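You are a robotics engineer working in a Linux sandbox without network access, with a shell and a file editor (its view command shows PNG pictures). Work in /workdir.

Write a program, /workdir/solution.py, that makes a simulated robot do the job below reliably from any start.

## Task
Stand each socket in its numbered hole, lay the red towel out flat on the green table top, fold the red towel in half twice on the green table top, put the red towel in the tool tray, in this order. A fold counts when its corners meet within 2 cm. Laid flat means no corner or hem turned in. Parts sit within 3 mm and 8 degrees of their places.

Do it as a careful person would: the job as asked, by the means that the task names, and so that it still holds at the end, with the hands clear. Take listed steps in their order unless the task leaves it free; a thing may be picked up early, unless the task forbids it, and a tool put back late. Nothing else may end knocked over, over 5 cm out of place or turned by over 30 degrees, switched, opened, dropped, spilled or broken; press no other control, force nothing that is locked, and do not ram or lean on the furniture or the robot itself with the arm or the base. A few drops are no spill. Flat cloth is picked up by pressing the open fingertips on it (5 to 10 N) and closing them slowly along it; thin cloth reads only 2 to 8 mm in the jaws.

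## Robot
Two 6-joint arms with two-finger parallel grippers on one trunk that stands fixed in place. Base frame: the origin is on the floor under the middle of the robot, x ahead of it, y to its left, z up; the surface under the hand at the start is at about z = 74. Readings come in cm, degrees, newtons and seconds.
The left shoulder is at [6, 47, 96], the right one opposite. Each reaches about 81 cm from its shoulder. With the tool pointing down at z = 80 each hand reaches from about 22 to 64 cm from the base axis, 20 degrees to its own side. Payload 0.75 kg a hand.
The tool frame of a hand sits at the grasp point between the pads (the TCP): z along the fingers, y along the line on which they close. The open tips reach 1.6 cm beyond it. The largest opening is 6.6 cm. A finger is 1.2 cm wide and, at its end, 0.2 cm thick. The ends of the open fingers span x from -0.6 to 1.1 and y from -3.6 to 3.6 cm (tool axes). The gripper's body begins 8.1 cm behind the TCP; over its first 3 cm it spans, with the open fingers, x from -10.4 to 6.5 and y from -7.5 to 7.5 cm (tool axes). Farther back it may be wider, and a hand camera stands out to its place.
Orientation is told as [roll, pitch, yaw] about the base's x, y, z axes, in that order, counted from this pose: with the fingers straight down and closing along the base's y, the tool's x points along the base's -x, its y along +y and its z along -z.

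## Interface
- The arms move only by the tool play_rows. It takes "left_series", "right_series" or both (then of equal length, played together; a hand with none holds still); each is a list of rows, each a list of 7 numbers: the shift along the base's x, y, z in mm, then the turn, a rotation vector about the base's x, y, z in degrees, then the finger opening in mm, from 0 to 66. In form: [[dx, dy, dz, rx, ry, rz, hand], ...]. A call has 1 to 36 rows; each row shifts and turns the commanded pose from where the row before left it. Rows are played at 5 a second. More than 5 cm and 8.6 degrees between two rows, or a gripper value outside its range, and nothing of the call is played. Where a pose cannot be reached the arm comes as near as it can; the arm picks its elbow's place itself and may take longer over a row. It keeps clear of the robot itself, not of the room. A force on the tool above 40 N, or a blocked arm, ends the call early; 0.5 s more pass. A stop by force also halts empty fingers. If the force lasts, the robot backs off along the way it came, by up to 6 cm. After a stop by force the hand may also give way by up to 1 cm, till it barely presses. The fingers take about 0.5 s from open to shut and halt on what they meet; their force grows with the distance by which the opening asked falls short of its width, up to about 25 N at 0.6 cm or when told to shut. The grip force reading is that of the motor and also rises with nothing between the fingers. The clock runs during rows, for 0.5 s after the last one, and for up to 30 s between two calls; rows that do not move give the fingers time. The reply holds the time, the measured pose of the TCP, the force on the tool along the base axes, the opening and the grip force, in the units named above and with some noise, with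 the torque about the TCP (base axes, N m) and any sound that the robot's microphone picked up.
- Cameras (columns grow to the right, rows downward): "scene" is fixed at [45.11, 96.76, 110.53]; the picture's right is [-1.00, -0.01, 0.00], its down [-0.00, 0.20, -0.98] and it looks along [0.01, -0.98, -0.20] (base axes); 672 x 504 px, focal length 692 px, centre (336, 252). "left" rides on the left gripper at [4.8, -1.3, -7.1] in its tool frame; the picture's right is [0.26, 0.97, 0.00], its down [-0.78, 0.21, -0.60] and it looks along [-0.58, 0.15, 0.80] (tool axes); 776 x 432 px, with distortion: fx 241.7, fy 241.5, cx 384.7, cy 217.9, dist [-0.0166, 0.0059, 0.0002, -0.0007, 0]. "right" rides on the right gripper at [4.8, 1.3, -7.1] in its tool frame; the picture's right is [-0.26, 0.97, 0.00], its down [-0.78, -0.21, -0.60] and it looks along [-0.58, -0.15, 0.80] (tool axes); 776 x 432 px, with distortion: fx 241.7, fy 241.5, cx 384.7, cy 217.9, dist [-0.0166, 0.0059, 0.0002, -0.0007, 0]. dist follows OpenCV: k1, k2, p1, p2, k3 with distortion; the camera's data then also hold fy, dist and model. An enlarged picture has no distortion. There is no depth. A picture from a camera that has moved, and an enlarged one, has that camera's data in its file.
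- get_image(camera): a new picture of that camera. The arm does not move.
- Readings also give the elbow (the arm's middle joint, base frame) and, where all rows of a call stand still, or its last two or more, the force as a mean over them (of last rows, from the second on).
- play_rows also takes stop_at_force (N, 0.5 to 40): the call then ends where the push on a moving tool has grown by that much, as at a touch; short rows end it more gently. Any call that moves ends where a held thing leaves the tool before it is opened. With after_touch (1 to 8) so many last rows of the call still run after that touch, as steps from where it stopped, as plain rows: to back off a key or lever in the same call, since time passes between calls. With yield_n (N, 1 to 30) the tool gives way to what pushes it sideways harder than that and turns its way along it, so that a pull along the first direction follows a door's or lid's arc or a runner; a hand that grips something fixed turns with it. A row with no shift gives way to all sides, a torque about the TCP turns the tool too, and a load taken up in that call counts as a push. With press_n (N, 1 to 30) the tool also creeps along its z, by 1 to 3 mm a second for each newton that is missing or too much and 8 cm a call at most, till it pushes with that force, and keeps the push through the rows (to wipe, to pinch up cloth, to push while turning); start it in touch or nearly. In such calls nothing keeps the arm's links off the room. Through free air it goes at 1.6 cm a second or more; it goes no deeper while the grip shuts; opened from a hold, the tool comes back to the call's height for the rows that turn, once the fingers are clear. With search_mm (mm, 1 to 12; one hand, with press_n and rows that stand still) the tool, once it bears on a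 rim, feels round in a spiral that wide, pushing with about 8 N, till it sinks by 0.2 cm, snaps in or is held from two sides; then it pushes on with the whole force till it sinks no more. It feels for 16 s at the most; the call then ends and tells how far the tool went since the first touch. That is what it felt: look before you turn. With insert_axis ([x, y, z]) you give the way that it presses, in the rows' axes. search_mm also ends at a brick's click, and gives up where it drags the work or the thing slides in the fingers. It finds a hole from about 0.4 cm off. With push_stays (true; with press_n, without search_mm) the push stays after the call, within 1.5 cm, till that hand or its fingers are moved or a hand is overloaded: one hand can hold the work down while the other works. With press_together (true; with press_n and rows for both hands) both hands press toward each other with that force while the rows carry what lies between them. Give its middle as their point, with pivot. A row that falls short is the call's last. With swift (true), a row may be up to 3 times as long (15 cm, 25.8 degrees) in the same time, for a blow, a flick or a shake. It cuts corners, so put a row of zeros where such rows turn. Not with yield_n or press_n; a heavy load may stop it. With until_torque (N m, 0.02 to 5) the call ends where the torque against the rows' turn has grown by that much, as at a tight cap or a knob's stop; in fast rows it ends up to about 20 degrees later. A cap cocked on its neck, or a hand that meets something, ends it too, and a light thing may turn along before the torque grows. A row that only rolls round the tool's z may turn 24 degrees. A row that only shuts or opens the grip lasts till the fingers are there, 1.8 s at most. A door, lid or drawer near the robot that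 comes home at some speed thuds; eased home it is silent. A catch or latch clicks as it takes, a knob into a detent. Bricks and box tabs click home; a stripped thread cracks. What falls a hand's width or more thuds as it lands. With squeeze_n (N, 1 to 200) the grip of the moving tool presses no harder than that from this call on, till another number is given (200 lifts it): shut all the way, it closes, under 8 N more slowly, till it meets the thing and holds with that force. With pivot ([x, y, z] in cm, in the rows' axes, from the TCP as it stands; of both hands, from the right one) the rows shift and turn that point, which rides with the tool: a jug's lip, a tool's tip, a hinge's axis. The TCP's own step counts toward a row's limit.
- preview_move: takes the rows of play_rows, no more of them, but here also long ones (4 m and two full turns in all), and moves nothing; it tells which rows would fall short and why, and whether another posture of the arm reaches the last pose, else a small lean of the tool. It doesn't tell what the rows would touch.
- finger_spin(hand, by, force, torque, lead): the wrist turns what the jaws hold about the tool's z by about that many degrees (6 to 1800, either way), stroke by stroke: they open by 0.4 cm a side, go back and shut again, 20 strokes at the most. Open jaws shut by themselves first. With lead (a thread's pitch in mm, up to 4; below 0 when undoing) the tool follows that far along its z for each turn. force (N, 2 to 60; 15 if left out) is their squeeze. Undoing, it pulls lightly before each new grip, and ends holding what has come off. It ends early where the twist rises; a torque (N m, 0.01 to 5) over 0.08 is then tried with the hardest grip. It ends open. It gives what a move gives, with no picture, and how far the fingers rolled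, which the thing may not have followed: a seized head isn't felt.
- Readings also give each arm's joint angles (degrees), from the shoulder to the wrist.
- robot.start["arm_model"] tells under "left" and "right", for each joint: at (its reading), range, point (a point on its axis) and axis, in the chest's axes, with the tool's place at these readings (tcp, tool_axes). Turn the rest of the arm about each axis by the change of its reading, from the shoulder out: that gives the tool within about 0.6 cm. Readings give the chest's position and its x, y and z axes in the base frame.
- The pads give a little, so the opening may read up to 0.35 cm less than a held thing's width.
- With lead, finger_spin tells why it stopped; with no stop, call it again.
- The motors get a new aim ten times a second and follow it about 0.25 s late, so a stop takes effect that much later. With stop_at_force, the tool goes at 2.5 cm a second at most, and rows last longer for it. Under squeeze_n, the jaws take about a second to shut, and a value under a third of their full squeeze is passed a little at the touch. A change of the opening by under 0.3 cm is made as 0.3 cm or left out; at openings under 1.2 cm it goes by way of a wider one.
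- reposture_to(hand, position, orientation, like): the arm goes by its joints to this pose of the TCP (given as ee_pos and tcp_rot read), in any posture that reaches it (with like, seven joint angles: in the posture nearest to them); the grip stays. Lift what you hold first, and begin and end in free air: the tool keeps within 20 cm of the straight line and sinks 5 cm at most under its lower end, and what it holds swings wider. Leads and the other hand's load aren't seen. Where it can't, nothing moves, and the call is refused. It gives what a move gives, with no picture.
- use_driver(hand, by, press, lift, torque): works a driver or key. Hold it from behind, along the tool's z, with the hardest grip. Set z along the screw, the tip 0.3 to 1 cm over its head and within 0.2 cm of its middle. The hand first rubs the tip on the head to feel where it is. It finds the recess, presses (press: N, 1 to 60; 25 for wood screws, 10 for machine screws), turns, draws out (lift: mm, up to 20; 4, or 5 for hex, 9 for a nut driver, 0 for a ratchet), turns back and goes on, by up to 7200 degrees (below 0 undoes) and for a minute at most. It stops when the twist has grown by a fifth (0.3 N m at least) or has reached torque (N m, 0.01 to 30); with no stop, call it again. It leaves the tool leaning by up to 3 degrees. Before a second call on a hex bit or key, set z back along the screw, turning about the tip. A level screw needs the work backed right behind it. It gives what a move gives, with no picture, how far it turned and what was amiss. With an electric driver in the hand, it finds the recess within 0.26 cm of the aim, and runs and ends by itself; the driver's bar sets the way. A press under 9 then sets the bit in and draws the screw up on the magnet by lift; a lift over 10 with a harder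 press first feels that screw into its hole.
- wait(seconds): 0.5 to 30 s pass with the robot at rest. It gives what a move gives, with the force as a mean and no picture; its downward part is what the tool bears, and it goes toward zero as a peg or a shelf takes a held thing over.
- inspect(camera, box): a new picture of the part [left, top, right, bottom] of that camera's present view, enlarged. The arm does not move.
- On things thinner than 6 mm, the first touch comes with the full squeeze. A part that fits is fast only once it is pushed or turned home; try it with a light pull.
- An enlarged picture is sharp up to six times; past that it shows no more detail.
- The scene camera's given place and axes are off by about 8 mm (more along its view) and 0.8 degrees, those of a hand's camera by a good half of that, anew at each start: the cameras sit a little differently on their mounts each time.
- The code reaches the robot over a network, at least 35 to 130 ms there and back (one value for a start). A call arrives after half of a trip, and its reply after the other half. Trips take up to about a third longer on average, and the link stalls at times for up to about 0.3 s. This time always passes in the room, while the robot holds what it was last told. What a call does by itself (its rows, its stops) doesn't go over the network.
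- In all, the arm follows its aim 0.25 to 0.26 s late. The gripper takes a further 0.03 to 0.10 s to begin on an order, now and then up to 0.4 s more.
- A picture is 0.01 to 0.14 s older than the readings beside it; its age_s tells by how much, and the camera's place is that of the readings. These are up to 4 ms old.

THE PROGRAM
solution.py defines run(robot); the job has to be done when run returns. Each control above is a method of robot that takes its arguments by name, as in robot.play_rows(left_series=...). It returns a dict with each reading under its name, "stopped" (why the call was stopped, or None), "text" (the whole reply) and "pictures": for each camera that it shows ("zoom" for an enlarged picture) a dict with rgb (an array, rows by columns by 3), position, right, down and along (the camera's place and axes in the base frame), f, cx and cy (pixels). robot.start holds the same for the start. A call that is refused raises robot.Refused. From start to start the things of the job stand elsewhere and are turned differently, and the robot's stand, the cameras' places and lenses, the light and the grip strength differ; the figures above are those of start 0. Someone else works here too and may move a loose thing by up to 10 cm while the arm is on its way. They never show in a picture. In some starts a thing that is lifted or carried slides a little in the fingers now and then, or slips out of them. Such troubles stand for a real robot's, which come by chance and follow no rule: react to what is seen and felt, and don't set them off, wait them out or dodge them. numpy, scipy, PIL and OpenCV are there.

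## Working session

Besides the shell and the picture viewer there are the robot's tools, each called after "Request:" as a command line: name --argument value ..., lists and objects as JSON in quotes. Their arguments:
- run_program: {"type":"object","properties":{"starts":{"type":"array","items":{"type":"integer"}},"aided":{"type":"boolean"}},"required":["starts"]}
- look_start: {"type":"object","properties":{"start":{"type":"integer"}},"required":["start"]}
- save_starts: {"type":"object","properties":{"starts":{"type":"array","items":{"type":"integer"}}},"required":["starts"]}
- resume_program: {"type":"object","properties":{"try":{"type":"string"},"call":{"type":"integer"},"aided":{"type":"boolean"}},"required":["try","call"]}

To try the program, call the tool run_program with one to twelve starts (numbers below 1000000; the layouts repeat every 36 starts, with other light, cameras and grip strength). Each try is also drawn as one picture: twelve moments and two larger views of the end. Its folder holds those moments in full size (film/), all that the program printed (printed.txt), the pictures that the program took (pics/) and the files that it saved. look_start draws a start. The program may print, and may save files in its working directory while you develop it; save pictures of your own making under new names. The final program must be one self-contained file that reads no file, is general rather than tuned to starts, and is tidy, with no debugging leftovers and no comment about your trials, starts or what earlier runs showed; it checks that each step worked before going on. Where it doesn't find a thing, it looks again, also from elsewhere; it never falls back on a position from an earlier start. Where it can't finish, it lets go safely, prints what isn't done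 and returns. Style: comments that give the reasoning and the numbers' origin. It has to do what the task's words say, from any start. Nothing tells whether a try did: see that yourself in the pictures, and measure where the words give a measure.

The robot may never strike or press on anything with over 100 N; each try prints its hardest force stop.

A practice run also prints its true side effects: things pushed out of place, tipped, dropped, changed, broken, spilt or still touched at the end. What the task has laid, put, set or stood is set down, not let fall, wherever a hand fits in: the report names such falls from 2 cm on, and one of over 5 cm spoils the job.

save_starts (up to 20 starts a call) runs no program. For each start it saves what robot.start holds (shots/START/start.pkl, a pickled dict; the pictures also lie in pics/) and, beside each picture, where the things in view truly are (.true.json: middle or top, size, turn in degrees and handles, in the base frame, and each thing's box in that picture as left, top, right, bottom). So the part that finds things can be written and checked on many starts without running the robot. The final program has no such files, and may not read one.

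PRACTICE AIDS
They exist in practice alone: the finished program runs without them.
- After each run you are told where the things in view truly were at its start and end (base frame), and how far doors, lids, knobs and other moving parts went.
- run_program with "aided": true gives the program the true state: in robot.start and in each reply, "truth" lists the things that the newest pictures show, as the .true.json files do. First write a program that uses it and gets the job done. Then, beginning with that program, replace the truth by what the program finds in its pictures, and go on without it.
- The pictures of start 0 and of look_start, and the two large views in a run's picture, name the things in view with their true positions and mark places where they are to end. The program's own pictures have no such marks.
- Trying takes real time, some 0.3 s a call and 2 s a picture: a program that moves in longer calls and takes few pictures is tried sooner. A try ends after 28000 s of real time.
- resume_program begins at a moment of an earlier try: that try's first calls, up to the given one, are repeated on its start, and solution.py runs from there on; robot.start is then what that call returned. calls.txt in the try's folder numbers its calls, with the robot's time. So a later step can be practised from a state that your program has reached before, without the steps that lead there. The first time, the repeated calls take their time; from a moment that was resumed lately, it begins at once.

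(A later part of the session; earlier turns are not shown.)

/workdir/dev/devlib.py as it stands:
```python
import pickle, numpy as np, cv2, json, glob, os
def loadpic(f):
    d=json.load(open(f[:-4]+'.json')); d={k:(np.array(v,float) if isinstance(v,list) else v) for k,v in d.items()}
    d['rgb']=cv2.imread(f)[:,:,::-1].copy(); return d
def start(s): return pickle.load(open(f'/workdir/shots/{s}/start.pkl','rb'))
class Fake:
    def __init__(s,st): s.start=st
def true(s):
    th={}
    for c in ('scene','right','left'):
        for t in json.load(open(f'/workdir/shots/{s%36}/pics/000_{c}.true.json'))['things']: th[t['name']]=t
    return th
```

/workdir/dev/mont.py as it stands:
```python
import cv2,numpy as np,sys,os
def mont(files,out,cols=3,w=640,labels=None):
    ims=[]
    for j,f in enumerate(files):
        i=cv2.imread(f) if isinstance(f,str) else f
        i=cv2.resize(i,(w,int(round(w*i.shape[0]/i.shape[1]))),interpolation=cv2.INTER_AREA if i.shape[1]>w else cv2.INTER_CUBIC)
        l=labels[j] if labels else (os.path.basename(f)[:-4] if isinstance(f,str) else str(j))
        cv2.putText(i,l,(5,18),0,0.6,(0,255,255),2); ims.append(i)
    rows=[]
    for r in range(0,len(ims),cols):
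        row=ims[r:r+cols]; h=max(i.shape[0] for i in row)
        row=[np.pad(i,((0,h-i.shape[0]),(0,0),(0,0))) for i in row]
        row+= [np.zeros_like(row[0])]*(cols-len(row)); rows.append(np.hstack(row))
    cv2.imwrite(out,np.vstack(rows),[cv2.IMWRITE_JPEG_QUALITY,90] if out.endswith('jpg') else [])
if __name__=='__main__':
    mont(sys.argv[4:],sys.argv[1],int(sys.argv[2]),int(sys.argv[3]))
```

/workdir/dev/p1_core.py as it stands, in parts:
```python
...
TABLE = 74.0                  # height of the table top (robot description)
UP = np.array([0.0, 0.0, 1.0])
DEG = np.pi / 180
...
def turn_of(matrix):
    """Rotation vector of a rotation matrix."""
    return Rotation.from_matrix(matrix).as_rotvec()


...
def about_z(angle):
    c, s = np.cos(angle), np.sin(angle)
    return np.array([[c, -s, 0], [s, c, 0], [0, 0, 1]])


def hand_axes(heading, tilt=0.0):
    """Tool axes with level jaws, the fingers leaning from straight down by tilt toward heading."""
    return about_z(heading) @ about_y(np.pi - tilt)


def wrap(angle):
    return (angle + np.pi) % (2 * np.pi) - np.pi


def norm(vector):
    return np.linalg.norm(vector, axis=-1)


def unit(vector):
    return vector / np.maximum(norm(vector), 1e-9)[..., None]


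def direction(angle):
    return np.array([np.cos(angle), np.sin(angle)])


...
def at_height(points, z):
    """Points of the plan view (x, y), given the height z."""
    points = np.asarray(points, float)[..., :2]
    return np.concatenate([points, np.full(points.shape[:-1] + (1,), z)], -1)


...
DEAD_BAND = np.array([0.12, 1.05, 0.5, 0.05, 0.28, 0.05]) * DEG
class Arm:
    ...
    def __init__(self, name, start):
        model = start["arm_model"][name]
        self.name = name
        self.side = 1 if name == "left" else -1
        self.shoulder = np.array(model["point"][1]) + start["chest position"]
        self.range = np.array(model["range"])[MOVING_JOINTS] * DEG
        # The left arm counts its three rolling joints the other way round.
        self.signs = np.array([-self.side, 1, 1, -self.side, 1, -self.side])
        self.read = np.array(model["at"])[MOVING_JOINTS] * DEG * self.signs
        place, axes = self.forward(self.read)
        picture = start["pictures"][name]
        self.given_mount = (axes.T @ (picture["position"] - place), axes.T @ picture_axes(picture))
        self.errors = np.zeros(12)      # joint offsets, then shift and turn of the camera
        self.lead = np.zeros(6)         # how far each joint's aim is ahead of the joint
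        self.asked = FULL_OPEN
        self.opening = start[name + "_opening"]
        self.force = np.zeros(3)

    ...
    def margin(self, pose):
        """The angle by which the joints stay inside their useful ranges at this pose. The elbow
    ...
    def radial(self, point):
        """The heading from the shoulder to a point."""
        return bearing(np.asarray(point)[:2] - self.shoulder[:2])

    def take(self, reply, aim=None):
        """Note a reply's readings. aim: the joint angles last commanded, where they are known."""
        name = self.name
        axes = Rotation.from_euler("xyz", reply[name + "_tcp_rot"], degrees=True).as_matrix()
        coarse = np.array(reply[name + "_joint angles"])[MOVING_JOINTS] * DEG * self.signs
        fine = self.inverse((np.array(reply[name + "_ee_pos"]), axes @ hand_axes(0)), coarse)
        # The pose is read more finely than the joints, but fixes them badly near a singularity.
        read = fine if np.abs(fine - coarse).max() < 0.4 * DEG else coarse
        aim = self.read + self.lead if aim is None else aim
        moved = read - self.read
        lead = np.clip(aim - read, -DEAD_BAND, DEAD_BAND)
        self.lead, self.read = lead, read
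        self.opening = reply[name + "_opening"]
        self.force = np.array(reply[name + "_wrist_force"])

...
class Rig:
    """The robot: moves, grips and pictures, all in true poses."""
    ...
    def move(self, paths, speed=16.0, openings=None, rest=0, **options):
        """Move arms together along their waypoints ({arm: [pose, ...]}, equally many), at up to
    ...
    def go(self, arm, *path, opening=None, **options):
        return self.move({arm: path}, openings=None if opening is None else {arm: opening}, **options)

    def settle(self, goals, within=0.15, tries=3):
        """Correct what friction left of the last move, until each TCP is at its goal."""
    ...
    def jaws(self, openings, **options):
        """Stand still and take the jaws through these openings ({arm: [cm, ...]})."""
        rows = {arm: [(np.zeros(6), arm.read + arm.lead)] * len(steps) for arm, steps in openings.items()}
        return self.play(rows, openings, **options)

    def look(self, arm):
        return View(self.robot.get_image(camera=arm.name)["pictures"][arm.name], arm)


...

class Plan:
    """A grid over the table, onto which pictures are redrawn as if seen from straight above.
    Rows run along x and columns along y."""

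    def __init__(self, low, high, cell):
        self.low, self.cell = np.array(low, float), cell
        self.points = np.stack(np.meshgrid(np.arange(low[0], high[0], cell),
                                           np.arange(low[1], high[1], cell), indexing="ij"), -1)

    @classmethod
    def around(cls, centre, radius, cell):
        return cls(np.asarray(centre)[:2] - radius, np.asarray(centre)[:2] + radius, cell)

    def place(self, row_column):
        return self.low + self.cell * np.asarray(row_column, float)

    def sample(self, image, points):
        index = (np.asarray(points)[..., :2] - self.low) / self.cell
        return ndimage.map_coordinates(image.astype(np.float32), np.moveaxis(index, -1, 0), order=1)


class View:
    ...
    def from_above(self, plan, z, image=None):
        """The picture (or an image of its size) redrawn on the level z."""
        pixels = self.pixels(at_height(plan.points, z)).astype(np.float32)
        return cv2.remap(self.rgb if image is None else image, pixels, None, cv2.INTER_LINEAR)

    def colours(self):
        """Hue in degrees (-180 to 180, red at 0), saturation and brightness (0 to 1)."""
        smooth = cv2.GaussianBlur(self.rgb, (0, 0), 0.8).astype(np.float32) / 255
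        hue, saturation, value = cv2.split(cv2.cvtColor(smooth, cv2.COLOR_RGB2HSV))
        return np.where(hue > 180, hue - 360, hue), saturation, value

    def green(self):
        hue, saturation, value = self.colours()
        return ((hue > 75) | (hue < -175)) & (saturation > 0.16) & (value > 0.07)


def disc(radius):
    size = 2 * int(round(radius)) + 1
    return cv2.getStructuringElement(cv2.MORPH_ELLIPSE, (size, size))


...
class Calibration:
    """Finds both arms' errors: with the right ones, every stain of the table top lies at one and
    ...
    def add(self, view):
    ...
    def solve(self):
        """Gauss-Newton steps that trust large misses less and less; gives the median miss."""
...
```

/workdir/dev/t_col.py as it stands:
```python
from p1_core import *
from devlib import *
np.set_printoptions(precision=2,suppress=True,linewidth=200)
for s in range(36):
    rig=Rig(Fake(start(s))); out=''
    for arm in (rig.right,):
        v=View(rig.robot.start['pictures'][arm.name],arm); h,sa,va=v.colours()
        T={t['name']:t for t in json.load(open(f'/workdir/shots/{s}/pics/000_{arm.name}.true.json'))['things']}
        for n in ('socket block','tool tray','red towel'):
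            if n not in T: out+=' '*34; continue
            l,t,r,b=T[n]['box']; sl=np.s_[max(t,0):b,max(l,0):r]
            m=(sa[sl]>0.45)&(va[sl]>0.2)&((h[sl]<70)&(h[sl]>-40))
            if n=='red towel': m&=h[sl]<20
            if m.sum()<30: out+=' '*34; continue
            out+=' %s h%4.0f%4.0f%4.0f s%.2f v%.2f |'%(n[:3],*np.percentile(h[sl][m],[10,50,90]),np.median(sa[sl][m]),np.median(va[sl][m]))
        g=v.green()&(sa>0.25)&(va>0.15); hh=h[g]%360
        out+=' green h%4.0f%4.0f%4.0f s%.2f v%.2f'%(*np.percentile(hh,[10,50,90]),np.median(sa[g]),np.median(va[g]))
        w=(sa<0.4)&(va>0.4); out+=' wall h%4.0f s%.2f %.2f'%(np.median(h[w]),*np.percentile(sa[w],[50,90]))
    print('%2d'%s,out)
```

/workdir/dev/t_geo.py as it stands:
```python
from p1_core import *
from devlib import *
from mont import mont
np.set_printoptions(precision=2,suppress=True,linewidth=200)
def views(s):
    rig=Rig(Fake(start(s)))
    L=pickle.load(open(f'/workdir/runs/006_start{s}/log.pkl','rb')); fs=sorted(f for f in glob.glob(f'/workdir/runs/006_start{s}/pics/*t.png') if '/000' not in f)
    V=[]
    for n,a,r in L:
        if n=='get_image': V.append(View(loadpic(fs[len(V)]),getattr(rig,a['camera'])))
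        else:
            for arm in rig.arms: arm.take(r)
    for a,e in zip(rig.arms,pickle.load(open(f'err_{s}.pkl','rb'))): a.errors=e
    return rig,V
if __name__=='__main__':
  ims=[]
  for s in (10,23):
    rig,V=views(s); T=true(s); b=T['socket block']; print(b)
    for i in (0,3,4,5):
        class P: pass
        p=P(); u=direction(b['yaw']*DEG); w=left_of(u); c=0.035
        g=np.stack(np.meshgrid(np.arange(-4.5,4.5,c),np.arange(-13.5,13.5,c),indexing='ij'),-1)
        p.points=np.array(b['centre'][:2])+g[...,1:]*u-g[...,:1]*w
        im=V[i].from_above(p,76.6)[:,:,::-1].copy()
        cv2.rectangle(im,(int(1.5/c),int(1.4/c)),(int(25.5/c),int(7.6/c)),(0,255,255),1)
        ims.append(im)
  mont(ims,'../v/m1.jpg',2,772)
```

```bash
cd /workdir/dev; python3 - <<'E'
import re
s=open('p1_core.py').read()
s=s.replace('''        self.errors = np.zeros(12)      # joint offsets, then shift and turn of the camera
''','''        self.balance = colour_balance(picture["rgb"])
        self.errors = np.zeros(12)      # joint offsets, then shift and turn of the camera
''')
s=s.replace('''        moved = read - self.read
        lead = np.clip(aim - read, -DEAD_BAND, DEAD_BAND)
        self.lead, self.read = lead, read
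''','''        self.lead, self.read = np.clip(aim - read, -DEAD_BAND, DEAD_BAND), read
''')
s=s.replace('''class Plan:''','''def hsv(rgb):
    """Hue in degrees (-180 to 180, red at 0), saturation and brightness (0 to 1)."""
    smooth = cv2.GaussianBlur(rgb.astype(np.float32) / 255, (0, 0), 0.7)
    hue, saturation, value = cv2.split(cv2.cvtColor(smooth, cv2.COLOR_RGB2HSV))
    return np.where(hue > 180, hue - 360, hue), saturation, value


def colour_balance(rgb):
    """Gains that undo a camera's colour cast, by giving the table top one fixed green."""
    hue, saturation, value = hsv(rgb)
    table = (hue > 75) & (saturation > 0.2) & (value > 0.15)
    if table.mean() < 0.01:
        return np.ones(3)
    return np.array([0.70, 1.0, 0.76]) / np.median(rgb[table] / rgb[table][:, 1:2], axis=0)


class Plan:''')
s=s.replace('''    def colours(self):
        """Hue in degrees (-180 to 180, red at 0), saturation and brightness (0 to 1)."""
        smooth = cv2.GaussianBlur(self.rgb, (0, 0), 0.8).astype(np.float32) / 255
        hue, saturation, value = cv2.split(cv2.cvtColor(smooth, cv2.COLOR_RGB2HSV))
        return np.where(hue > 180, hue - 360, hue), saturation, value
''','''    def colours(self):
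        return hsv(self.rgb * self.arm.balance)
''')
open('p1_core.py','w').write(s)
E
python3 t_col.py | cut -c1-200 | awk 'NR%2==1 || NR==25 || NR==24'; python3 - <<'E'
import sys; sys.path.insert(0,'/workdir/dev')
from p1_core import *
from devlib import *
for s in range(0,36,4):
    r=Rig(Fake(start(s))); print(r.left.balance.round(2),r.right.balance.round(2))
E
```

```text
 0  soc h  32  34  39 s0.56 v0.47 | too h  43  45  49 s0.76 v0.54 | red h   2   4  10 s0.71 v0.47 | green h 120 132 142 s0.31 v0.43 wall h  64 s0.16 0.27
 2  soc h  31  33  46 s0.62 v0.38 | too h  42  44  45 s0.82 v0.35 | red h   1   3   5 s0.72 v0.37 | green h 121 133 139 s0.30 v0.30 wall h  55 s0.16 0.23
 4  soc h  29  31  34 s0.61 v0.40 | too h  41  45  48 s0.75 v0.61 | red h   1   3   4 s0.74 v0.39 | green h 117 131 137 s0.30 v0.39 wall h  50 s0.17 0.30
 6  soc h  29  31  34 s0.63 v0.31 | too h  41  42  43 s0.81 v0.44 | red h   1   1   2 s0.70 v0.43 | green h 124 133 139 s0.31 v0.29 wall h  39 s0.21 0.28
 8  soc h  31  33  35 s0.62 v0.33 | too h  42  44  45 s0.78 v0.44 | red h   2   3   5 s0.68 v0.47 | green h 128 132 137 s0.32 v0.29 wall h  49 s0.18 0.26
10  soc h  30  32  36 s0.59 v0.49 | too h  42  45  48 s0.74 v0.65 | red h   2   3   4 s0.71 v0.52 | green h 118 131 137 s0.30 v0.42 wall h  42 s0.12 0.29
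12  soc h  31  32  37 s0.62 v0.44 | too h  43  48  52 s0.73 v0.81 | red h   1   3   4 s0.72 v0.59 | green h 119 132 136 s0.30 v0.62 wall h  54 s0.24 0.31
14  soc h  32  34  39 s0.56 v0.49 | too h  44  47  51 s0.72 v0.64 | red h   2   3   5 s0.72 v0.61 | green h 122 132 141 s0.30 v0.47 wall h  64 s0.15 0.29
16  soc h  33  34  39 s0.60 v0.38 | too h  43  45  46 s0.78 v0.45 | red h   2   3   6 s0.77 v0.39 | green h 123 132 140 s0.30 v0.35 wall h  64 s0.17 0.28
18  soc h  29  29  31 s0.66 v0.27 | too h  37  39  47 s0.79 v0.52 | red h   1   3   6 s0.82 v0.39 | green h 110 132 138 s0.30 v0.35 wall h  36 s0.05 0.25
20  soc h  31  32  34 s0.59 v0.43 | too h  42  44  45 s0.78 v0.43 | red h   1   2   4 s0.73 v0.39 | green h 126 133 140 s0.31 v0.28 wall h  54 s0.11 0.24
22  soc h  33  35  38 s0.57 v0.47 | too h  44  47  50 s0.75 v0.57 | red h   2   3   6 s0.77 v0.46 | green h 126 132 138 s0.31 v0.41 wall h  67 s0.16 0.28
23  soc h  30  31  43 s0.64 v0.40 | too h  40  42  43 s0.82 v0.38 | red h   1   2   7 s0.71 v0.37 | green h 120 132 137 s0.30 v0.39 wall h  47 s0.20 0.30
24  soc h  32  33  37 s0.62 v0.34 | too h  43  45  47 s0.81 v0.39 | red h   2   4   6 s0.75 v0.38 | green h 115 132 139 s0.31 v0.48 wall h  61 s0.19 0.30
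26  soc h  31  33  34 s0.63 v0.37 | too h  42  43  45 s0.80 v0.48 | red h   1   2   5 s0.62 v0.37 | green h 122 132 138 s0.31 v0.38 wall h  51 s0.23 0.29
28  soc h  30  31  34 s0.59 v0.44 | too h  41  42  44 s0.78 v0.52 | red h   0   1   3 s0.75 v0.47 | green h 115 133 140 s0.30 v0.34 wall h  44 s0.19 0.29
30  soc h  30  32  37 s0.60 v0.44 | too h  41  42  43 s0.80 v0.41 | red h   1   2   4 s0.75 v0.42 | green h 120 131 140 s0.30 v0.34 wall h  45 s0.17 0.29
32  soc h  33  36  40 s0.57 v0.55 | too h  43  45  47 s0.77 v0.51 | red h   2   4   8 s0.72 v0.41 | green h 122 131 136 s0.30 v0.45 wall h  67 s0.20 0.30
34  soc h  31  33  37 s0.62 v0.39 | too h  43  45  48 s0.77 v0.55 | red h   2   4   9 s0.68 v0.35 | green h 118 132 135 s0.30 v0.43 wall h  59 s0.18 0.30
[0.92 1.   1.05] [0.93 1.   1.06]
[0.95 1.   1.  ] [0.94 1.   1.03]
[1.07 1.   0.94] [1.   1.   0.99]
[0.92 1.   0.94] [0.97 1.   0.93]
[0.93 1.   1.15] [0.91 1.   1.08]
[0.96 1.   1.04] [0.99 1.   1.03]
[0.92 1.   1.09] [0.83 1.   1.13]
[0.96 1.   1.01] [0.98 1.   1.02]
[1.   1.   0.92] [0.96 1.   0.93]
```

```bash
cd /workdir/dev; cat > p2_vision.py <<'E'
from p1_core import *  # dev


# ---------------------------------------------------------------------------- finding the hard things

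# The parts, measured in close pictures. Sockets go from the 13 to the 27; the 13 narrows to its top.
SOCKET_NAMES = (13, 17, 19, 22, 27)
SOCKET_WIDTHS = np.array([2.2, 2.4, 2.7, 3.1, 3.7])
SOCKET_TOPS = np.array([1.9, 2.35, 2.62, 2.98, 3.58])
SOCKET_HEIGHT = 3.8
BLOCK_SIZE, BLOCK_TOP = np.array([24.0, 6.2]), TABLE + 2.6
HOLES = np.array([[-9.78, 0.7], [-5.61, 0.7], [-1.15, 0.7], [3.61, 0.7], [8.86, 0.7]])
HOLE_WIDTHS = np.array([2.28, 2.55, 2.83, 3.19, 3.82])
TRAY_SIZE, TRAY_FLOOR, TRAY_RIM = np.array([28.5, 22.5]), TABLE + 0.4, TABLE + 2.2


def placed(pose, points):
    """Points of a thing's own plan, put where the thing lies; its pose is (x, y, yaw)."""
    return pose[:2] + np.asarray(points, float) @ about_z(pose[2])[:2, :2].T


def own(pose, points):
    """The reverse of placed()."""
    return (np.asarray(points)[..., :2] - pose[:2]) @ about_z(pose[2])[:2, :2]


def ring(radius, count=32):
    """Points round a circle, counterclockwise."""
    return radius * direction(np.arange(count) * 2 * np.pi / count).T


def border(size, step=0.5):
    """Points round a rectangle, counterclockwise."""
    corners = np.array([[1, 1], [-1, 1], [-1, -1], [1, -1], [1, 1]]) * size / 2
    return np.concatenate([np.linspace(a, b, int(norm(b - a) / step), endpoint=False)
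                           for a, b in zip(corners, corners[1:])])


def pieces(loop):
    """The short straight pieces of a closed line, each as its two ends."""
    return np.stack([loop, np.roll(loop, -1, 0)], 1)


def fit_outline(view, image, outline, start, spread, reach, least):
    """Lay a thing's outline on the edges in a picture. outline(values) gives pieces in space that
    have the higher image values on their left as the camera sees them. Edges are sought within
    reach pixels, and count if the image falls by least there. spread tells how far each value may
    be expected from its start. Gives the values, and which pieces lie on an edge."""
    values, spread = np.array(start, float), np.array(spread, float)
    for span in (reach, max(reach / 2, 3), 3, 2.5):
        ends = view.pixels(outline(values))
        along = unit(ends[:, 1] - ends[:, 0])
        outward = np.stack([-along[:, 1], along[:, 0]], -1)
        steps = np.arange(-span - 1.5, span + 1.6, 0.25)
        line = ends.mean(1)[:, None] + steps[:, None] * outward[:, None]
        profile = cv2.remap(image, line.astype(np.float32), None, cv2.INTER_CUBIC, borderValue=np.nan)
        fall = np.nan_to_num(profile[:, :-12] - profile[:, 12:])
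        # The middle of the steepest stretch is steadier than its single steepest point.
        near = np.abs(steps[6:-6] - steps[6:-6][fall.argmax(1), None]) <= 1.5
        share = near * np.maximum(fall - 0.7 * fall.max(1, keepdims=True), 0)
        found = share @ steps[6:-6] / (share.sum(1) + 1e-9)
        seen = fall.max(1) > least
        goal = (ends.mean(1) * outward).sum(1) + found

        def misses(trial):
            return (view.pixels(outline(trial)).mean(1) * outward).sum(1) - goal

        for scale in (span / 2, span / 4, 0.6):
            miss = misses(values)
            slopes = np.array([(misses(values + step) - miss) / 1e-3 for step in np.diag(1e-3 * spread)])
            weight = seen / (1 + (miss / scale) ** 2)
            values = values - spread * np.linalg.solve((slopes * weight) @ slopes.T + np.eye(len(values)),
                                                       slopes @ (weight * miss) + (values - start) / spread)
    return values, seen & (np.abs(misses(values)) < 1.2)


def warmth(view):
    """Red less blue: high on wood and on the tray, about zero on the table, on steel and in holes."""
    smooth = cv2.GaussianBlur((view.rgb * view.arm.balance / 255).astype(np.float32), (0, 0), 0.6)
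    return smooth[..., 0] - smooth[..., 2]


def wood_or_tray(view):
    """Wood (hue 29 to 36) and tray (39 to 50) are both far more saturated than the walls (0.3)."""
    hue, saturation, _ = view.colours()
    warm = warmth(view) * ((hue > 18) & (hue < 62) & (saturation > 0.42))
    # The holes are wood as well, but not half as bright as the top beside them.
    return (warm > 0.05) & (warm > 0.5 * cv2.dilate(cv2.blur(warm, (3, 3)), disc(14)))


def best_match(plan, image, pattern, radius, yaws):
    """The pose at which pattern(own points) agrees best with a plan view, and that score."""
    count = int(radius / plan.cell)
    grid = plan.cell * np.stack(np.mgrid[-count:count + 1, -count:count + 1], -1)
    best = (-np.inf, None)
    for yaw in yaws:
        kernel = pattern(own(np.array([0, 0, yaw]), grid)).astype(np.float32)
        score = cv2.filter2D(image.astype(np.float32), -1, kernel, borderType=cv2.BORDER_CONSTANT)
        if score.max() > best[0]:
            best = score.max(), np.r_[plan.place(np.unravel_index(score.argmax(), score.shape)), yaw]
    return best[1], best[0]


def block_outline(pose, camera, empty):
    """The rims of the empty holes, and those edges of the top that hide their side face."""
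    edge = pieces(placed(pose, border(BLOCK_SIZE)))
    rims = [pieces(placed(pose, HOLES[i] + ring(HOLE_WIDTHS[i] / 2)[::-1])) for i in empty]
    return at_height(np.concatenate([edge[camera]] + rims), BLOCK_TOP)


def refine_block(view, pose, empty, reach=0.8):
    """The block's pose from its edges, and how many cm of them agree with it."""
    camera = view.pose()[0]
    edge = pieces(placed(pose, border(BLOCK_SIZE)))
    a, b = edge[:, 1] - edge[:, 0], camera[:2] - edge[:, 0]
    sharp = a[:, 0] * b[:, 1] - a[:, 1] * b[:, 0] > 0
    pixels = reach * view.focal[0] / norm(at_height(pose, BLOCK_TOP) - camera)
    pose, good = fit_outline(view, warmth(view), lambda p: block_outline(p, sharp, empty), pose,
                             (1, 1, 0.1), min(pixels, 14), 0.035)
    ends = block_outline(pose, sharp, empty)
    return pose, norm(ends[good, 1] - ends[good, 0]).sum()


def find_block(view, empty, yaws=np.arange(0, 360, 5) * DEG):
    """The block: a strip of wood with its row of holes, with no wood or tray beside it."""
    camera = view.pose()[0]
    plan = Plan.around(camera, min(2.6 * (camera[2] - BLOCK_TOP), 50), 0.3)
    wood = view.from_above(plan, BLOCK_TOP, wood_or_tray(view).astype(np.float32))

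    def pattern(points):
        beyond = (np.abs(points) - BLOCK_SIZE / 2).max(-1)
        holes = [norm(points - hole) < width / 2 for hole, width in zip(HOLES, HOLE_WIDTHS)]
        top, beside = (beyond < 0) & ~np.any(holes, 0), (beyond > 0) & (beyond < 1.5)
        dark = np.any([holes[i] for i in empty] + [beside], 0)
        return top / top.sum() - 1.3 * (dark * np.where(beside, 0.5, 1)) / (dark * np.where(beside, 0.5, 1)).sum()

    pose, score = best_match(plan, wood, pattern, 14.5, yaws)
    # With few holes to go by, the ends are easily mistaken: the edges decide.
    pose, length = max((refine_block(view, pose + [0, 0, half], empty) for half in (0, np.pi)), key=lambda fit: fit[1])
    return pose, length, score


def find_tray(view):
    """The tray's pose, if its whole rim is in view: the one large yellow patch."""
    camera = view.pose()[0]
    plan = Plan.around(camera, 45, 0.25)
    hue, saturation, value = view.colours()
    yellow = view.from_above(plan, TRAY_RIM, ((hue > 36) & (hue < 62) & (saturation > 0.55) & (value > 0.08)).astype(np.float32))
    green = view.from_above(plan, TRAY_RIM, view.green().astype(np.float32))

    def pattern(points):
        beyond = (np.abs(points) - TRAY_SIZE / 2).max(-1)
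        inside, beside = beyond < 0, (beyond > 0) & (beyond < 2)
        return (inside * 1.0 - beside) / inside.sum()

    return best_match(plan, yellow - green, pattern, 21, np.arange(0, 180, 3) * DEG)


def find_sockets(view, top=TRAY_FLOOR + SOCKET_HEIGHT):
    """Sockets standing in the tray, as (x, y, width of the top). Their sides mirror the tray,
    but their tops mirror the ceiling: each is a colourless disc with yellow all round."""
    camera = view.pose()[0]
    plan = Plan.around(camera, min(1.6 * (camera[2] - top), 35), 0.08)
    _, saturation, value = view.colours()
    warm = warmth(view)
    # The small term in the divisor keeps the noise of black pixels from counting as colour.
    tint = warm / (value + 0.25 * cv2.dilate(cv2.blur(warm, (5, 5)), disc(20)) + 0.01)
    plain = view.from_above(plan, top, (tint < 0.38).astype(np.uint8))
    plain = ndimage.binary_fill_holes(cv2.morphologyEx(plain, cv2.MORPH_OPEN, disc(2)) > 0) if False else plain
    count, labels, stats, _ = cv2.connectedComponentsWithStats(cv2.morphologyEx(plain, cv2.MORPH_OPEN, disc(1)))
    found = []
    for label in range(1, count):
        if not 1.2 < stats[label, cv2.CC_STAT_AREA] * plan.cell ** 2 < 15:
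            continue
        hull = cv2.convexHull(np.argwhere(labels == label))
        centre, radius = cv2.minEnclosingCircle(hull)
        if cv2.contourArea(hull) < 0.6 * np.pi * radius ** 2:
            continue
        guess = np.r_[plan.place(centre), 2 * np.sqrt(cv2.contourArea(hull) / np.pi) * plan.cell]
        circle, good = fit_outline(view, -tint, lambda c: at_height(pieces(c[:2] + ring(c[2] / 2)), top),
                                   guess, (0.5, 0.5, 0.5), 4, 0.15)
        if good.mean() > 0.7 and 1.5 < circle[2] < 4:
            found.append(circle)
    return found
E
cat > t_v1.py <<'E'
from t_geo import *
from p2_vision import *
import time
for s in (10,23):
    rig,V=views(s); T=true(s); b=T['socket block']; print(b['centre'],b['yaw'],T['tool tray']['centre'],T['tool tray']['yaw'])
    for i in range(11):
        t=time.time(); p,l,sc=find_block(V[i],range(5)); t1=time.time()
        tr,ts=find_tray(V[i]); t2=time.time(); so=find_sockets(V[i])
        print(i,'block',p[:2],'%.1f'%(wrap(p[2])/DEG),'len %.0f sc %.2f'%(l,sc),'tray',tr[:2],'%.0f %.2f'%(tr[2]/DEG,ts),'t %.1f %.1f %.1f'%(t1-t,t2-t1,time.time()-t2))
        print('      ',*sorted(so,key=lambda c:c[2]))
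E
python3 t_v1.py
```

```text
[60.7, -48.3, 75.3] 83.0 [39.7, -47.9, 75.1] -86.0
0 block [ 61.39 -47.93] 83.1 len 82 sc 0.66 tray [ 40.43 -47.61] 96 1.01 t 0.5 0.5 0.2
       [ 45.88 -54.08   2.02] [ 34.23 -39.61   2.36] [ 40.34 -47.09   2.51] [ 35.49 -54.96   2.94]
1 block [ 61.93 -43.33] 83.0 len 38 sc 0.44 tray [ 40.2 -47.8] 93 1.05 t 0.5 0.5 0.1
       [ 34.17 -39.65   2.24] [ 40.26 -47.15   2.41] [ 35.41 -54.98   2.91] [ 44.58 -39.32   3.43]
2 block [ 61.42 -47.89] 83.0 len 53 sc 0.56 tray [ 40.79 -47.91] 96 0.62 t 0.5 0.5 0.2
       [ 59.58 -52.9    1.87] [ 45.98 -54.13   2.01]
3 block [ 61.38 -47.94] 83.0 len 58 sc 0.55 tray [ 38.03 -51.15] 6 0.21 t 0.5 0.6 0.1
      
4 block [ 61.38 -47.91] 83.0 len 80 sc 0.71 tray [ 41.31 -47.13] 90 0.34 t 0.5 0.5 0.1
       [ 58.67 -57.11   1.75] [ 44.74 -39.25   3.67]
5 block [ 61.41 -47.92] 83.0 len 81 sc 0.63 tray [ 90.21 -34.23] 153 0.09 t 0.4 0.5 0.1
      
6 block [ 61.38 -47.96] 83.0 len 63 sc 0.36 tray [ 40.94 -51.92] 96 0.58 t 0.4 0.5 0.1
       [ 40.28 -47.11   2.6 ] [ 35.48 -54.95   3.01]
7 block [ 61.91 -43.27] 83.3 len 41 sc 0.39 tray [ 40.69 -47.63] 96 0.82 t 0.4 0.5 0.1
       [ 45.82 -54.08   2.12] [ 34.12 -39.6    2.27] [ 40.17 -47.03   2.58] [ 35.39 -54.9    2.98] [ 44.62 -39.26   3.71]
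8 block [ 61.45 -47.99] 83.0 len 43 sc 0.36 tray [ 40.28 -47.75] 96 0.81 t 0.5 0.5 0.1
       [ 45.78 -54.19   2.01] [ 40.25 -47.19   2.6 ] [ 35.4  -55.07   2.89] [ 44.7  -39.31   3.64]
9 block [ 61.4 -47.9] 83.0 len 33 sc 0.34 tray [ 74.43 -72.77] 3 0.14 t 0.4 0.4 0.1
      
10 block [ 61.41 -47.92] 83.1 len 62 sc 0.56 tray [ 43.7  -35.38] 87 0.09 t 0.5 0.5 0.1
      
[58.4, -51.8, 75.3] -81.0 [39.0, -47.1, 75.1] -89.0
0 block [ 58.13 -52.04] -81.0 len 68 sc 0.66 tray [ 38.8  -47.19] 90 0.98 t 0.5 0.5 0.2
       [ 56.29 -42.32   1.52] [ 57.34 -50.22   1.64] [ 33.01 -38.81   2.45] [ 38.61 -46.68   2.6 ] [ 33.18 -54.22   3.1 ] [ 43.45 -39.17   3.54]
1 block [ 58.2  -52.03] -80.9 len 43 sc 0.37 tray [ 38.7  -47.22] 90 1.04 t 0.5 0.4 0.1
       [ 32.96 -38.82   2.43] [ 38.52 -46.76   2.58] [ 33.17 -54.3    3.03] [ 43.37 -39.2    3.61]
2 block [ 58.11 -52.04] -81.1 len 59 sc 0.68 tray [ 39.38 -47.42] 90 0.61 t 0.5 0.5 0.2
       [ 57.48 -46.54   1.91] [ 58.07 -50.62   2.11] [ 43.73 -54.12   2.11] [ 58.7  -54.98   2.24] [ 43.58 -39.17   3.68]
3 block [ 58.07 -52.02] -80.9 len 49 sc 0.66 tray [ 39.72 -47.13] 87 0.19 t 0.4 0.5 0.1
       [ 56.87 -42.9    1.75] [ 57.43 -46.62   2.  ]
4 block [ 58.11 -52.02] -80.9 len 66 sc 0.70 tray [ 39.29 -47.11] 90 0.34 t 0.5 0.5 0.1
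       [ 56.5  -43.44   1.53] [ 57.07 -47.13   1.82] [ 43.47 -39.1    3.84]
5 block [ 58.12 -52.  ] -80.9 len 49 sc 0.61 tray [ 64.69 -14.53] 36 0.09 t 0.4 0.5 0.1
      
6 block [ 58.34 -52.11] -80.5 len 56 sc 0.38 tray [ 38.89 -50.26] 90 0.51 t 0.4 0.5 0.1
      
7 block [ 58.58 -52.06] -79.8 len 41 sc 0.28 tray [ 39.28 -47.21] 90 0.74 t 0.4 0.5 0.1
       [ 43.81 -54.23   2.25] [ 32.93 -38.8    2.36] [ 38.57 -46.7    2.76] [ 43.49 -39.17   3.77]
8 block [ 59.1  -56.63] -80.3 len 35 sc 0.39 tray [ 38.91 -47.36] 90 0.76 t 0.4 0.5 0.1
       [ 43.64 -54.18   2.17] [ 38.46 -46.78   2.66] [ 33.12 -54.34   2.95] [ 43.36 -39.23   3.71]
9 block [ 58.74 -56.52] -81.1 len 16 sc 0.19 tray [ 54.54 -35.41] 72 0.09 t 0.4 0.4 0.0
      
10 block [ 57.44 -47.77] -81.0 len 18 sc 0.35 tray [ 50.49 -54.49] 99 0.08 t 0.5 0.5 0.1
      
```

```bash
cd /workdir/dev; cat > build.sh <<'E'
#!/bin/bash
# usage: build.sh parts...   (concatenates into ../solution.py, dropping lines marked "# dev")
cd /workdir/dev
keep=0; for f in "$@"; do [ "$f" = hooks.py ] && keep=1; done
python3 - $keep "$@" <<'P'
import sys,re
keep=sys.argv[1]=='1'; out=[]
for f in sys.argv[2:]:
    for l in open(f):
        if re.search(r'# dev\s*$',l) and (not keep or l.startswith('from ')): continue
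        out.append(l)
s=''.join(out); s=re.sub(r'\n{4,}','\n\n\n',s)
open('/workdir/solution.py','w').write(s); compile(s,'solution.py','exec'); print(len(s.splitlines()),'lines')
P
E
chmod +x build.sh
cat > hooks.py <<'E'
from p1_core import *  # dev

import pickle, time, os, sys, traceback
np.set_printoptions(precision=2, suppress=True, linewidth=220)
LOG = []; T0 = time.time(); CLOCK = [0.0, 0]; TRUTH = {}
def note(*a):
    a = ['%.2f' % x if isinstance(x, (float, np.floating)) else x for x in a]
    with open('notes.txt', 'a') as f: print('[c%d t%.0f w%.0f]' % (CLOCK[1], CLOCK[0], time.time() - T0), *a, file=f)
class Recorder:
    def __init__(s, robot):
        s.robot = robot; s.start = robot.start; s.Refused = robot.Refused; s.last = robot.start
        LOG.append(('start', {}, robot.start))
        for t in robot.start.get('truth', []): TRUTH[t['name']] = t
    def __getattr__(s, name):
        def call(**k):
            r = getattr(s.robot, name)(**k); CLOCK[1] += 1
            if 't' in r: CLOCK[0] = r['t']
            if 'left_ee_pos' in r: s.last = r
            for t in r.get('truth', []): TRUTH[t['name']] = t
            q = dict(r)
            if r.get('pictures'): q['pictures'] = {c: {d: e for d, e in p.items() if d != 'rgb'} for c, p in r['pictures'].items()}
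            LOG.append((name, k, q))
            if r.get('stopped'): note('STOPPED', r['stopped'])
            for key in r:
                if 'out of reach' in key or 'sound' in key: note('KEY', key, r[key])
            return r
        return call
STATE = {}
def keep(tag, thing):
    STATE[(CLOCK[1], tag)] = pickle.dumps(thing)
def dump():
    pickle.dump(LOG, open('log.pkl', 'wb')); pickle.dump(STATE, open('state.pkl', 'wb'))
def harness(job):
    def run(robot):
        try: job(Recorder(robot))
        except Exception: note(traceback.format_exc()); print(traceback.format_exc()[-600:])
        dump(); print('calls', CLOCK[1], 't', CLOCK[0], 'wall %.0f' % (time.time() - T0))
    return run
E
cat > e4.py <<'E'
from p2_vision import *  # dev
from hooks import *  # dev

def posed(arm, place, tilt=0, spin=0, off=0):
    place = np.array(place, float)
    return place, hand_axes(arm.radial(place) + off * DEG, tilt * DEG) @ about_z(spin * DEG)

def survey(rig):
    L, R = rig.left, rig.right
    cal = Calibration(rig); views = []
    tour = [(((38, 14, 95), -20, 0), ((45, -46, 95), -25, 0)),
            (((50, 18, 90), 15, 50), ((38, -44, 93), -15, -30)),
            (((42, 22, 88), -15, -50), ((55, -47, 95), -20, 0)),
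            (((55, 22, 87), 20, 0), ((62, -42, 90), 10, 35)),
            (((46, 20, 90), 0, 0), ((52, -24, 90), 15, -55)),
            (((34, 30, 96), -10, 0), ((42, -2, 88), 5, 40))]
    for l, r in tour:
        pl, pr = posed(L, *l), posed(R, *r)
        note('margins', L.margin(pl) / DEG, R.margin(pr) / DEG)
        rig.move({L: [pl], R: [pr]}, rest=2)
        note('miss', L.pose()[0] - pl[0], R.pose()[0] - pr[0])
        for arm in rig.arms:
            v = rig.look(arm); cal.add(v)
            if arm is R: views.append(v)
    m = cal.solve()
    note('cal', m, len(cal.links)); 
    for a in rig.arms: note(a.errors[:6] / DEG, a.errors[6:9], a.errors[9:] / DEG)
    keep('errors', [a.errors for a in rig.arms])
    return cal, views

def job(robot):
    rig = Rig(robot); R = rig.right
    cal, views = survey(rig)
    fits = [find_block(v, range(5)) for v in views[2:5]]
    for f in fits: note('block', f[0][:2], f[0][2] / DEG, f[1], f[2])
    block = max(fits, key=lambda f: f[1])[0]
    tray = max((find_tray(v) for v in views[:2]), key=lambda f: f[1])[0]
    seen = [c for v in views[:3] for c in find_sockets(v) if (np.abs(own(tray, c)) < TRAY_SIZE / 2).all()]
    groups = []
    for c in seen:
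        for g in groups:
            if norm(g[0][:2] - c[:2]) < 1: g.append(c); break
        else: groups.append([c])
    sockets = sorted((np.mean(g, 0) for g in groups), key=lambda c: c[2])
    note('tray', tray, 'sockets', *sockets, [len(g) for g in groups])
    if len(sockets) != 5: return
    empty = list(range(5))
    rig.go(R, posed(R, (48, -35, 92), 10))
    for i in (4, 0, 2, 3, 1):
        hole = placed(block, HOLES[i])
        if hole[1] < -56: continue
        heading = R.radial(hole)
        for tilt in np.arange(15, 41, 5) * DEG:
            if min(R.margin((at_height(hole, z), hand_axes(heading, tilt))) for z in (78, 84)) > 0: break
        else:
            note('hole', i, 'out of reach'); continue
        s = sockets[i][:2]
        options = [h * DEG for h in range(-90, 91, 10) if s[1] - 10 * np.sin(tilt) * np.sin(h * DEG) - 8 * abs(np.cos(h * DEG)) - 10 * abs(np.sin(h * DEG)) > -62]
        h = max(options, key=lambda h: min(R.margin((at_height(s, 78), hand_axes(h, tilt))), 12 * DEG) - 0.05 * abs(h - heading))
        axes = hand_axes(h, tilt)
        def grasp(s): return at_height(s, 77.5) - 0.8 * axes[:, 2]
        note('socket', i, 'tilt', tilt / DEG, 'h', h / DEG, 'R', norm(hole - R.shoulder[:2]), 'margin', R.margin((grasp(s), axes)) / DEG)
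        rig.go(R, (grasp(s) + 5 * UP, axes), opening=SOCKET_WIDTHS[i] + 2.4, rest=1)
        v = rig.look(R); near = [c for c in find_sockets(v) if norm(c[:2] - s) < 1.5]
        note('close look', near, 'was', s)
        if near: s = near[0][:2]
        rig.go(R, (grasp(s) + 1.5 * UP, axes), speed=8)
        rig.go(R, (grasp(s), axes), speed=5); note('arrive', R.pose()[0] - grasp(s))
        rig.settle({R: (grasp(s), axes)}, within=0.1); note('settled', R.pose()[0] - grasp(s), turn_of(R.pose()[1] @ axes.T) / DEG)
        rig.look(R)
        rig.jaws({R: [0.0, 0.0]}); note('opening', R.opening, robot.last['right_gripper_force'], R.pose()[0] - grasp(s))
        p, a = R.pose(); foot = a.T @ (at_height(s, TRAY_FLOOR) - p); foot[1] = 0; up = a.T @ UP
        rig.look(R)
        rig.go(R, (p + 4.8 * UP, a), speed=10)
        b = about_z(heading - h) @ a
        def over(z): return at_height(hole, z) - b @ foot, b
        rig.go(R, over(79.2), rest=1); note('opening', R.opening)
        v = rig.look(R); fit = refine_block(v, block, empty); note('block', fit[0], fit[1]); block = fit[0]; hole = placed(block, HOLES[i])
        rig.go(R, over(77.2), speed=5); note('arrive', R.pose()[0] - over(77.2)[0])
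        rig.settle({R: over(77.1)}, within=0.07); note('settled', R.pose()[0] - over(77.1)[0], turn_of(R.pose()[1] @ b.T) / DEG)
        rig.look(R)
        rig.go(R, over(75.6), speed=2.5, rest=1); note('pushed', R.pose()[0] - over(75.6)[0], R.force)
        if R.pose()[0][2] - over(76.6)[0][2] > -0.4:
            rig.look(R)
            rig.jaws({R: [0.0] * 3}, press_n=8, search_mm=4, insert_axis=[0, 0, -1]); note(robot.last['text'][-400:])
            note('searched', R.pose()[0] - over(76.6)[0], R.force)
        rig.go(R, (R.pose()[0] - (R.pose()[0][2] - over(74.2)[0][2]) * UP, b), speed=3, rest=1); note('bottom', R.pose()[0] - over(76.6)[0], R.force)
        rig.look(R)
        rig.jaws({R: [SOCKET_WIDTHS[i] + 1.2] * 2})
        p, a = R.pose(); rig.go(R, (p + 6 * UP, a), speed=10); rig.look(R); empty.remove(i)

run = harness(job)
E
./build.sh p1_core.py p2_vision.py hooks.py e4.py
```

```text
773 lines
```

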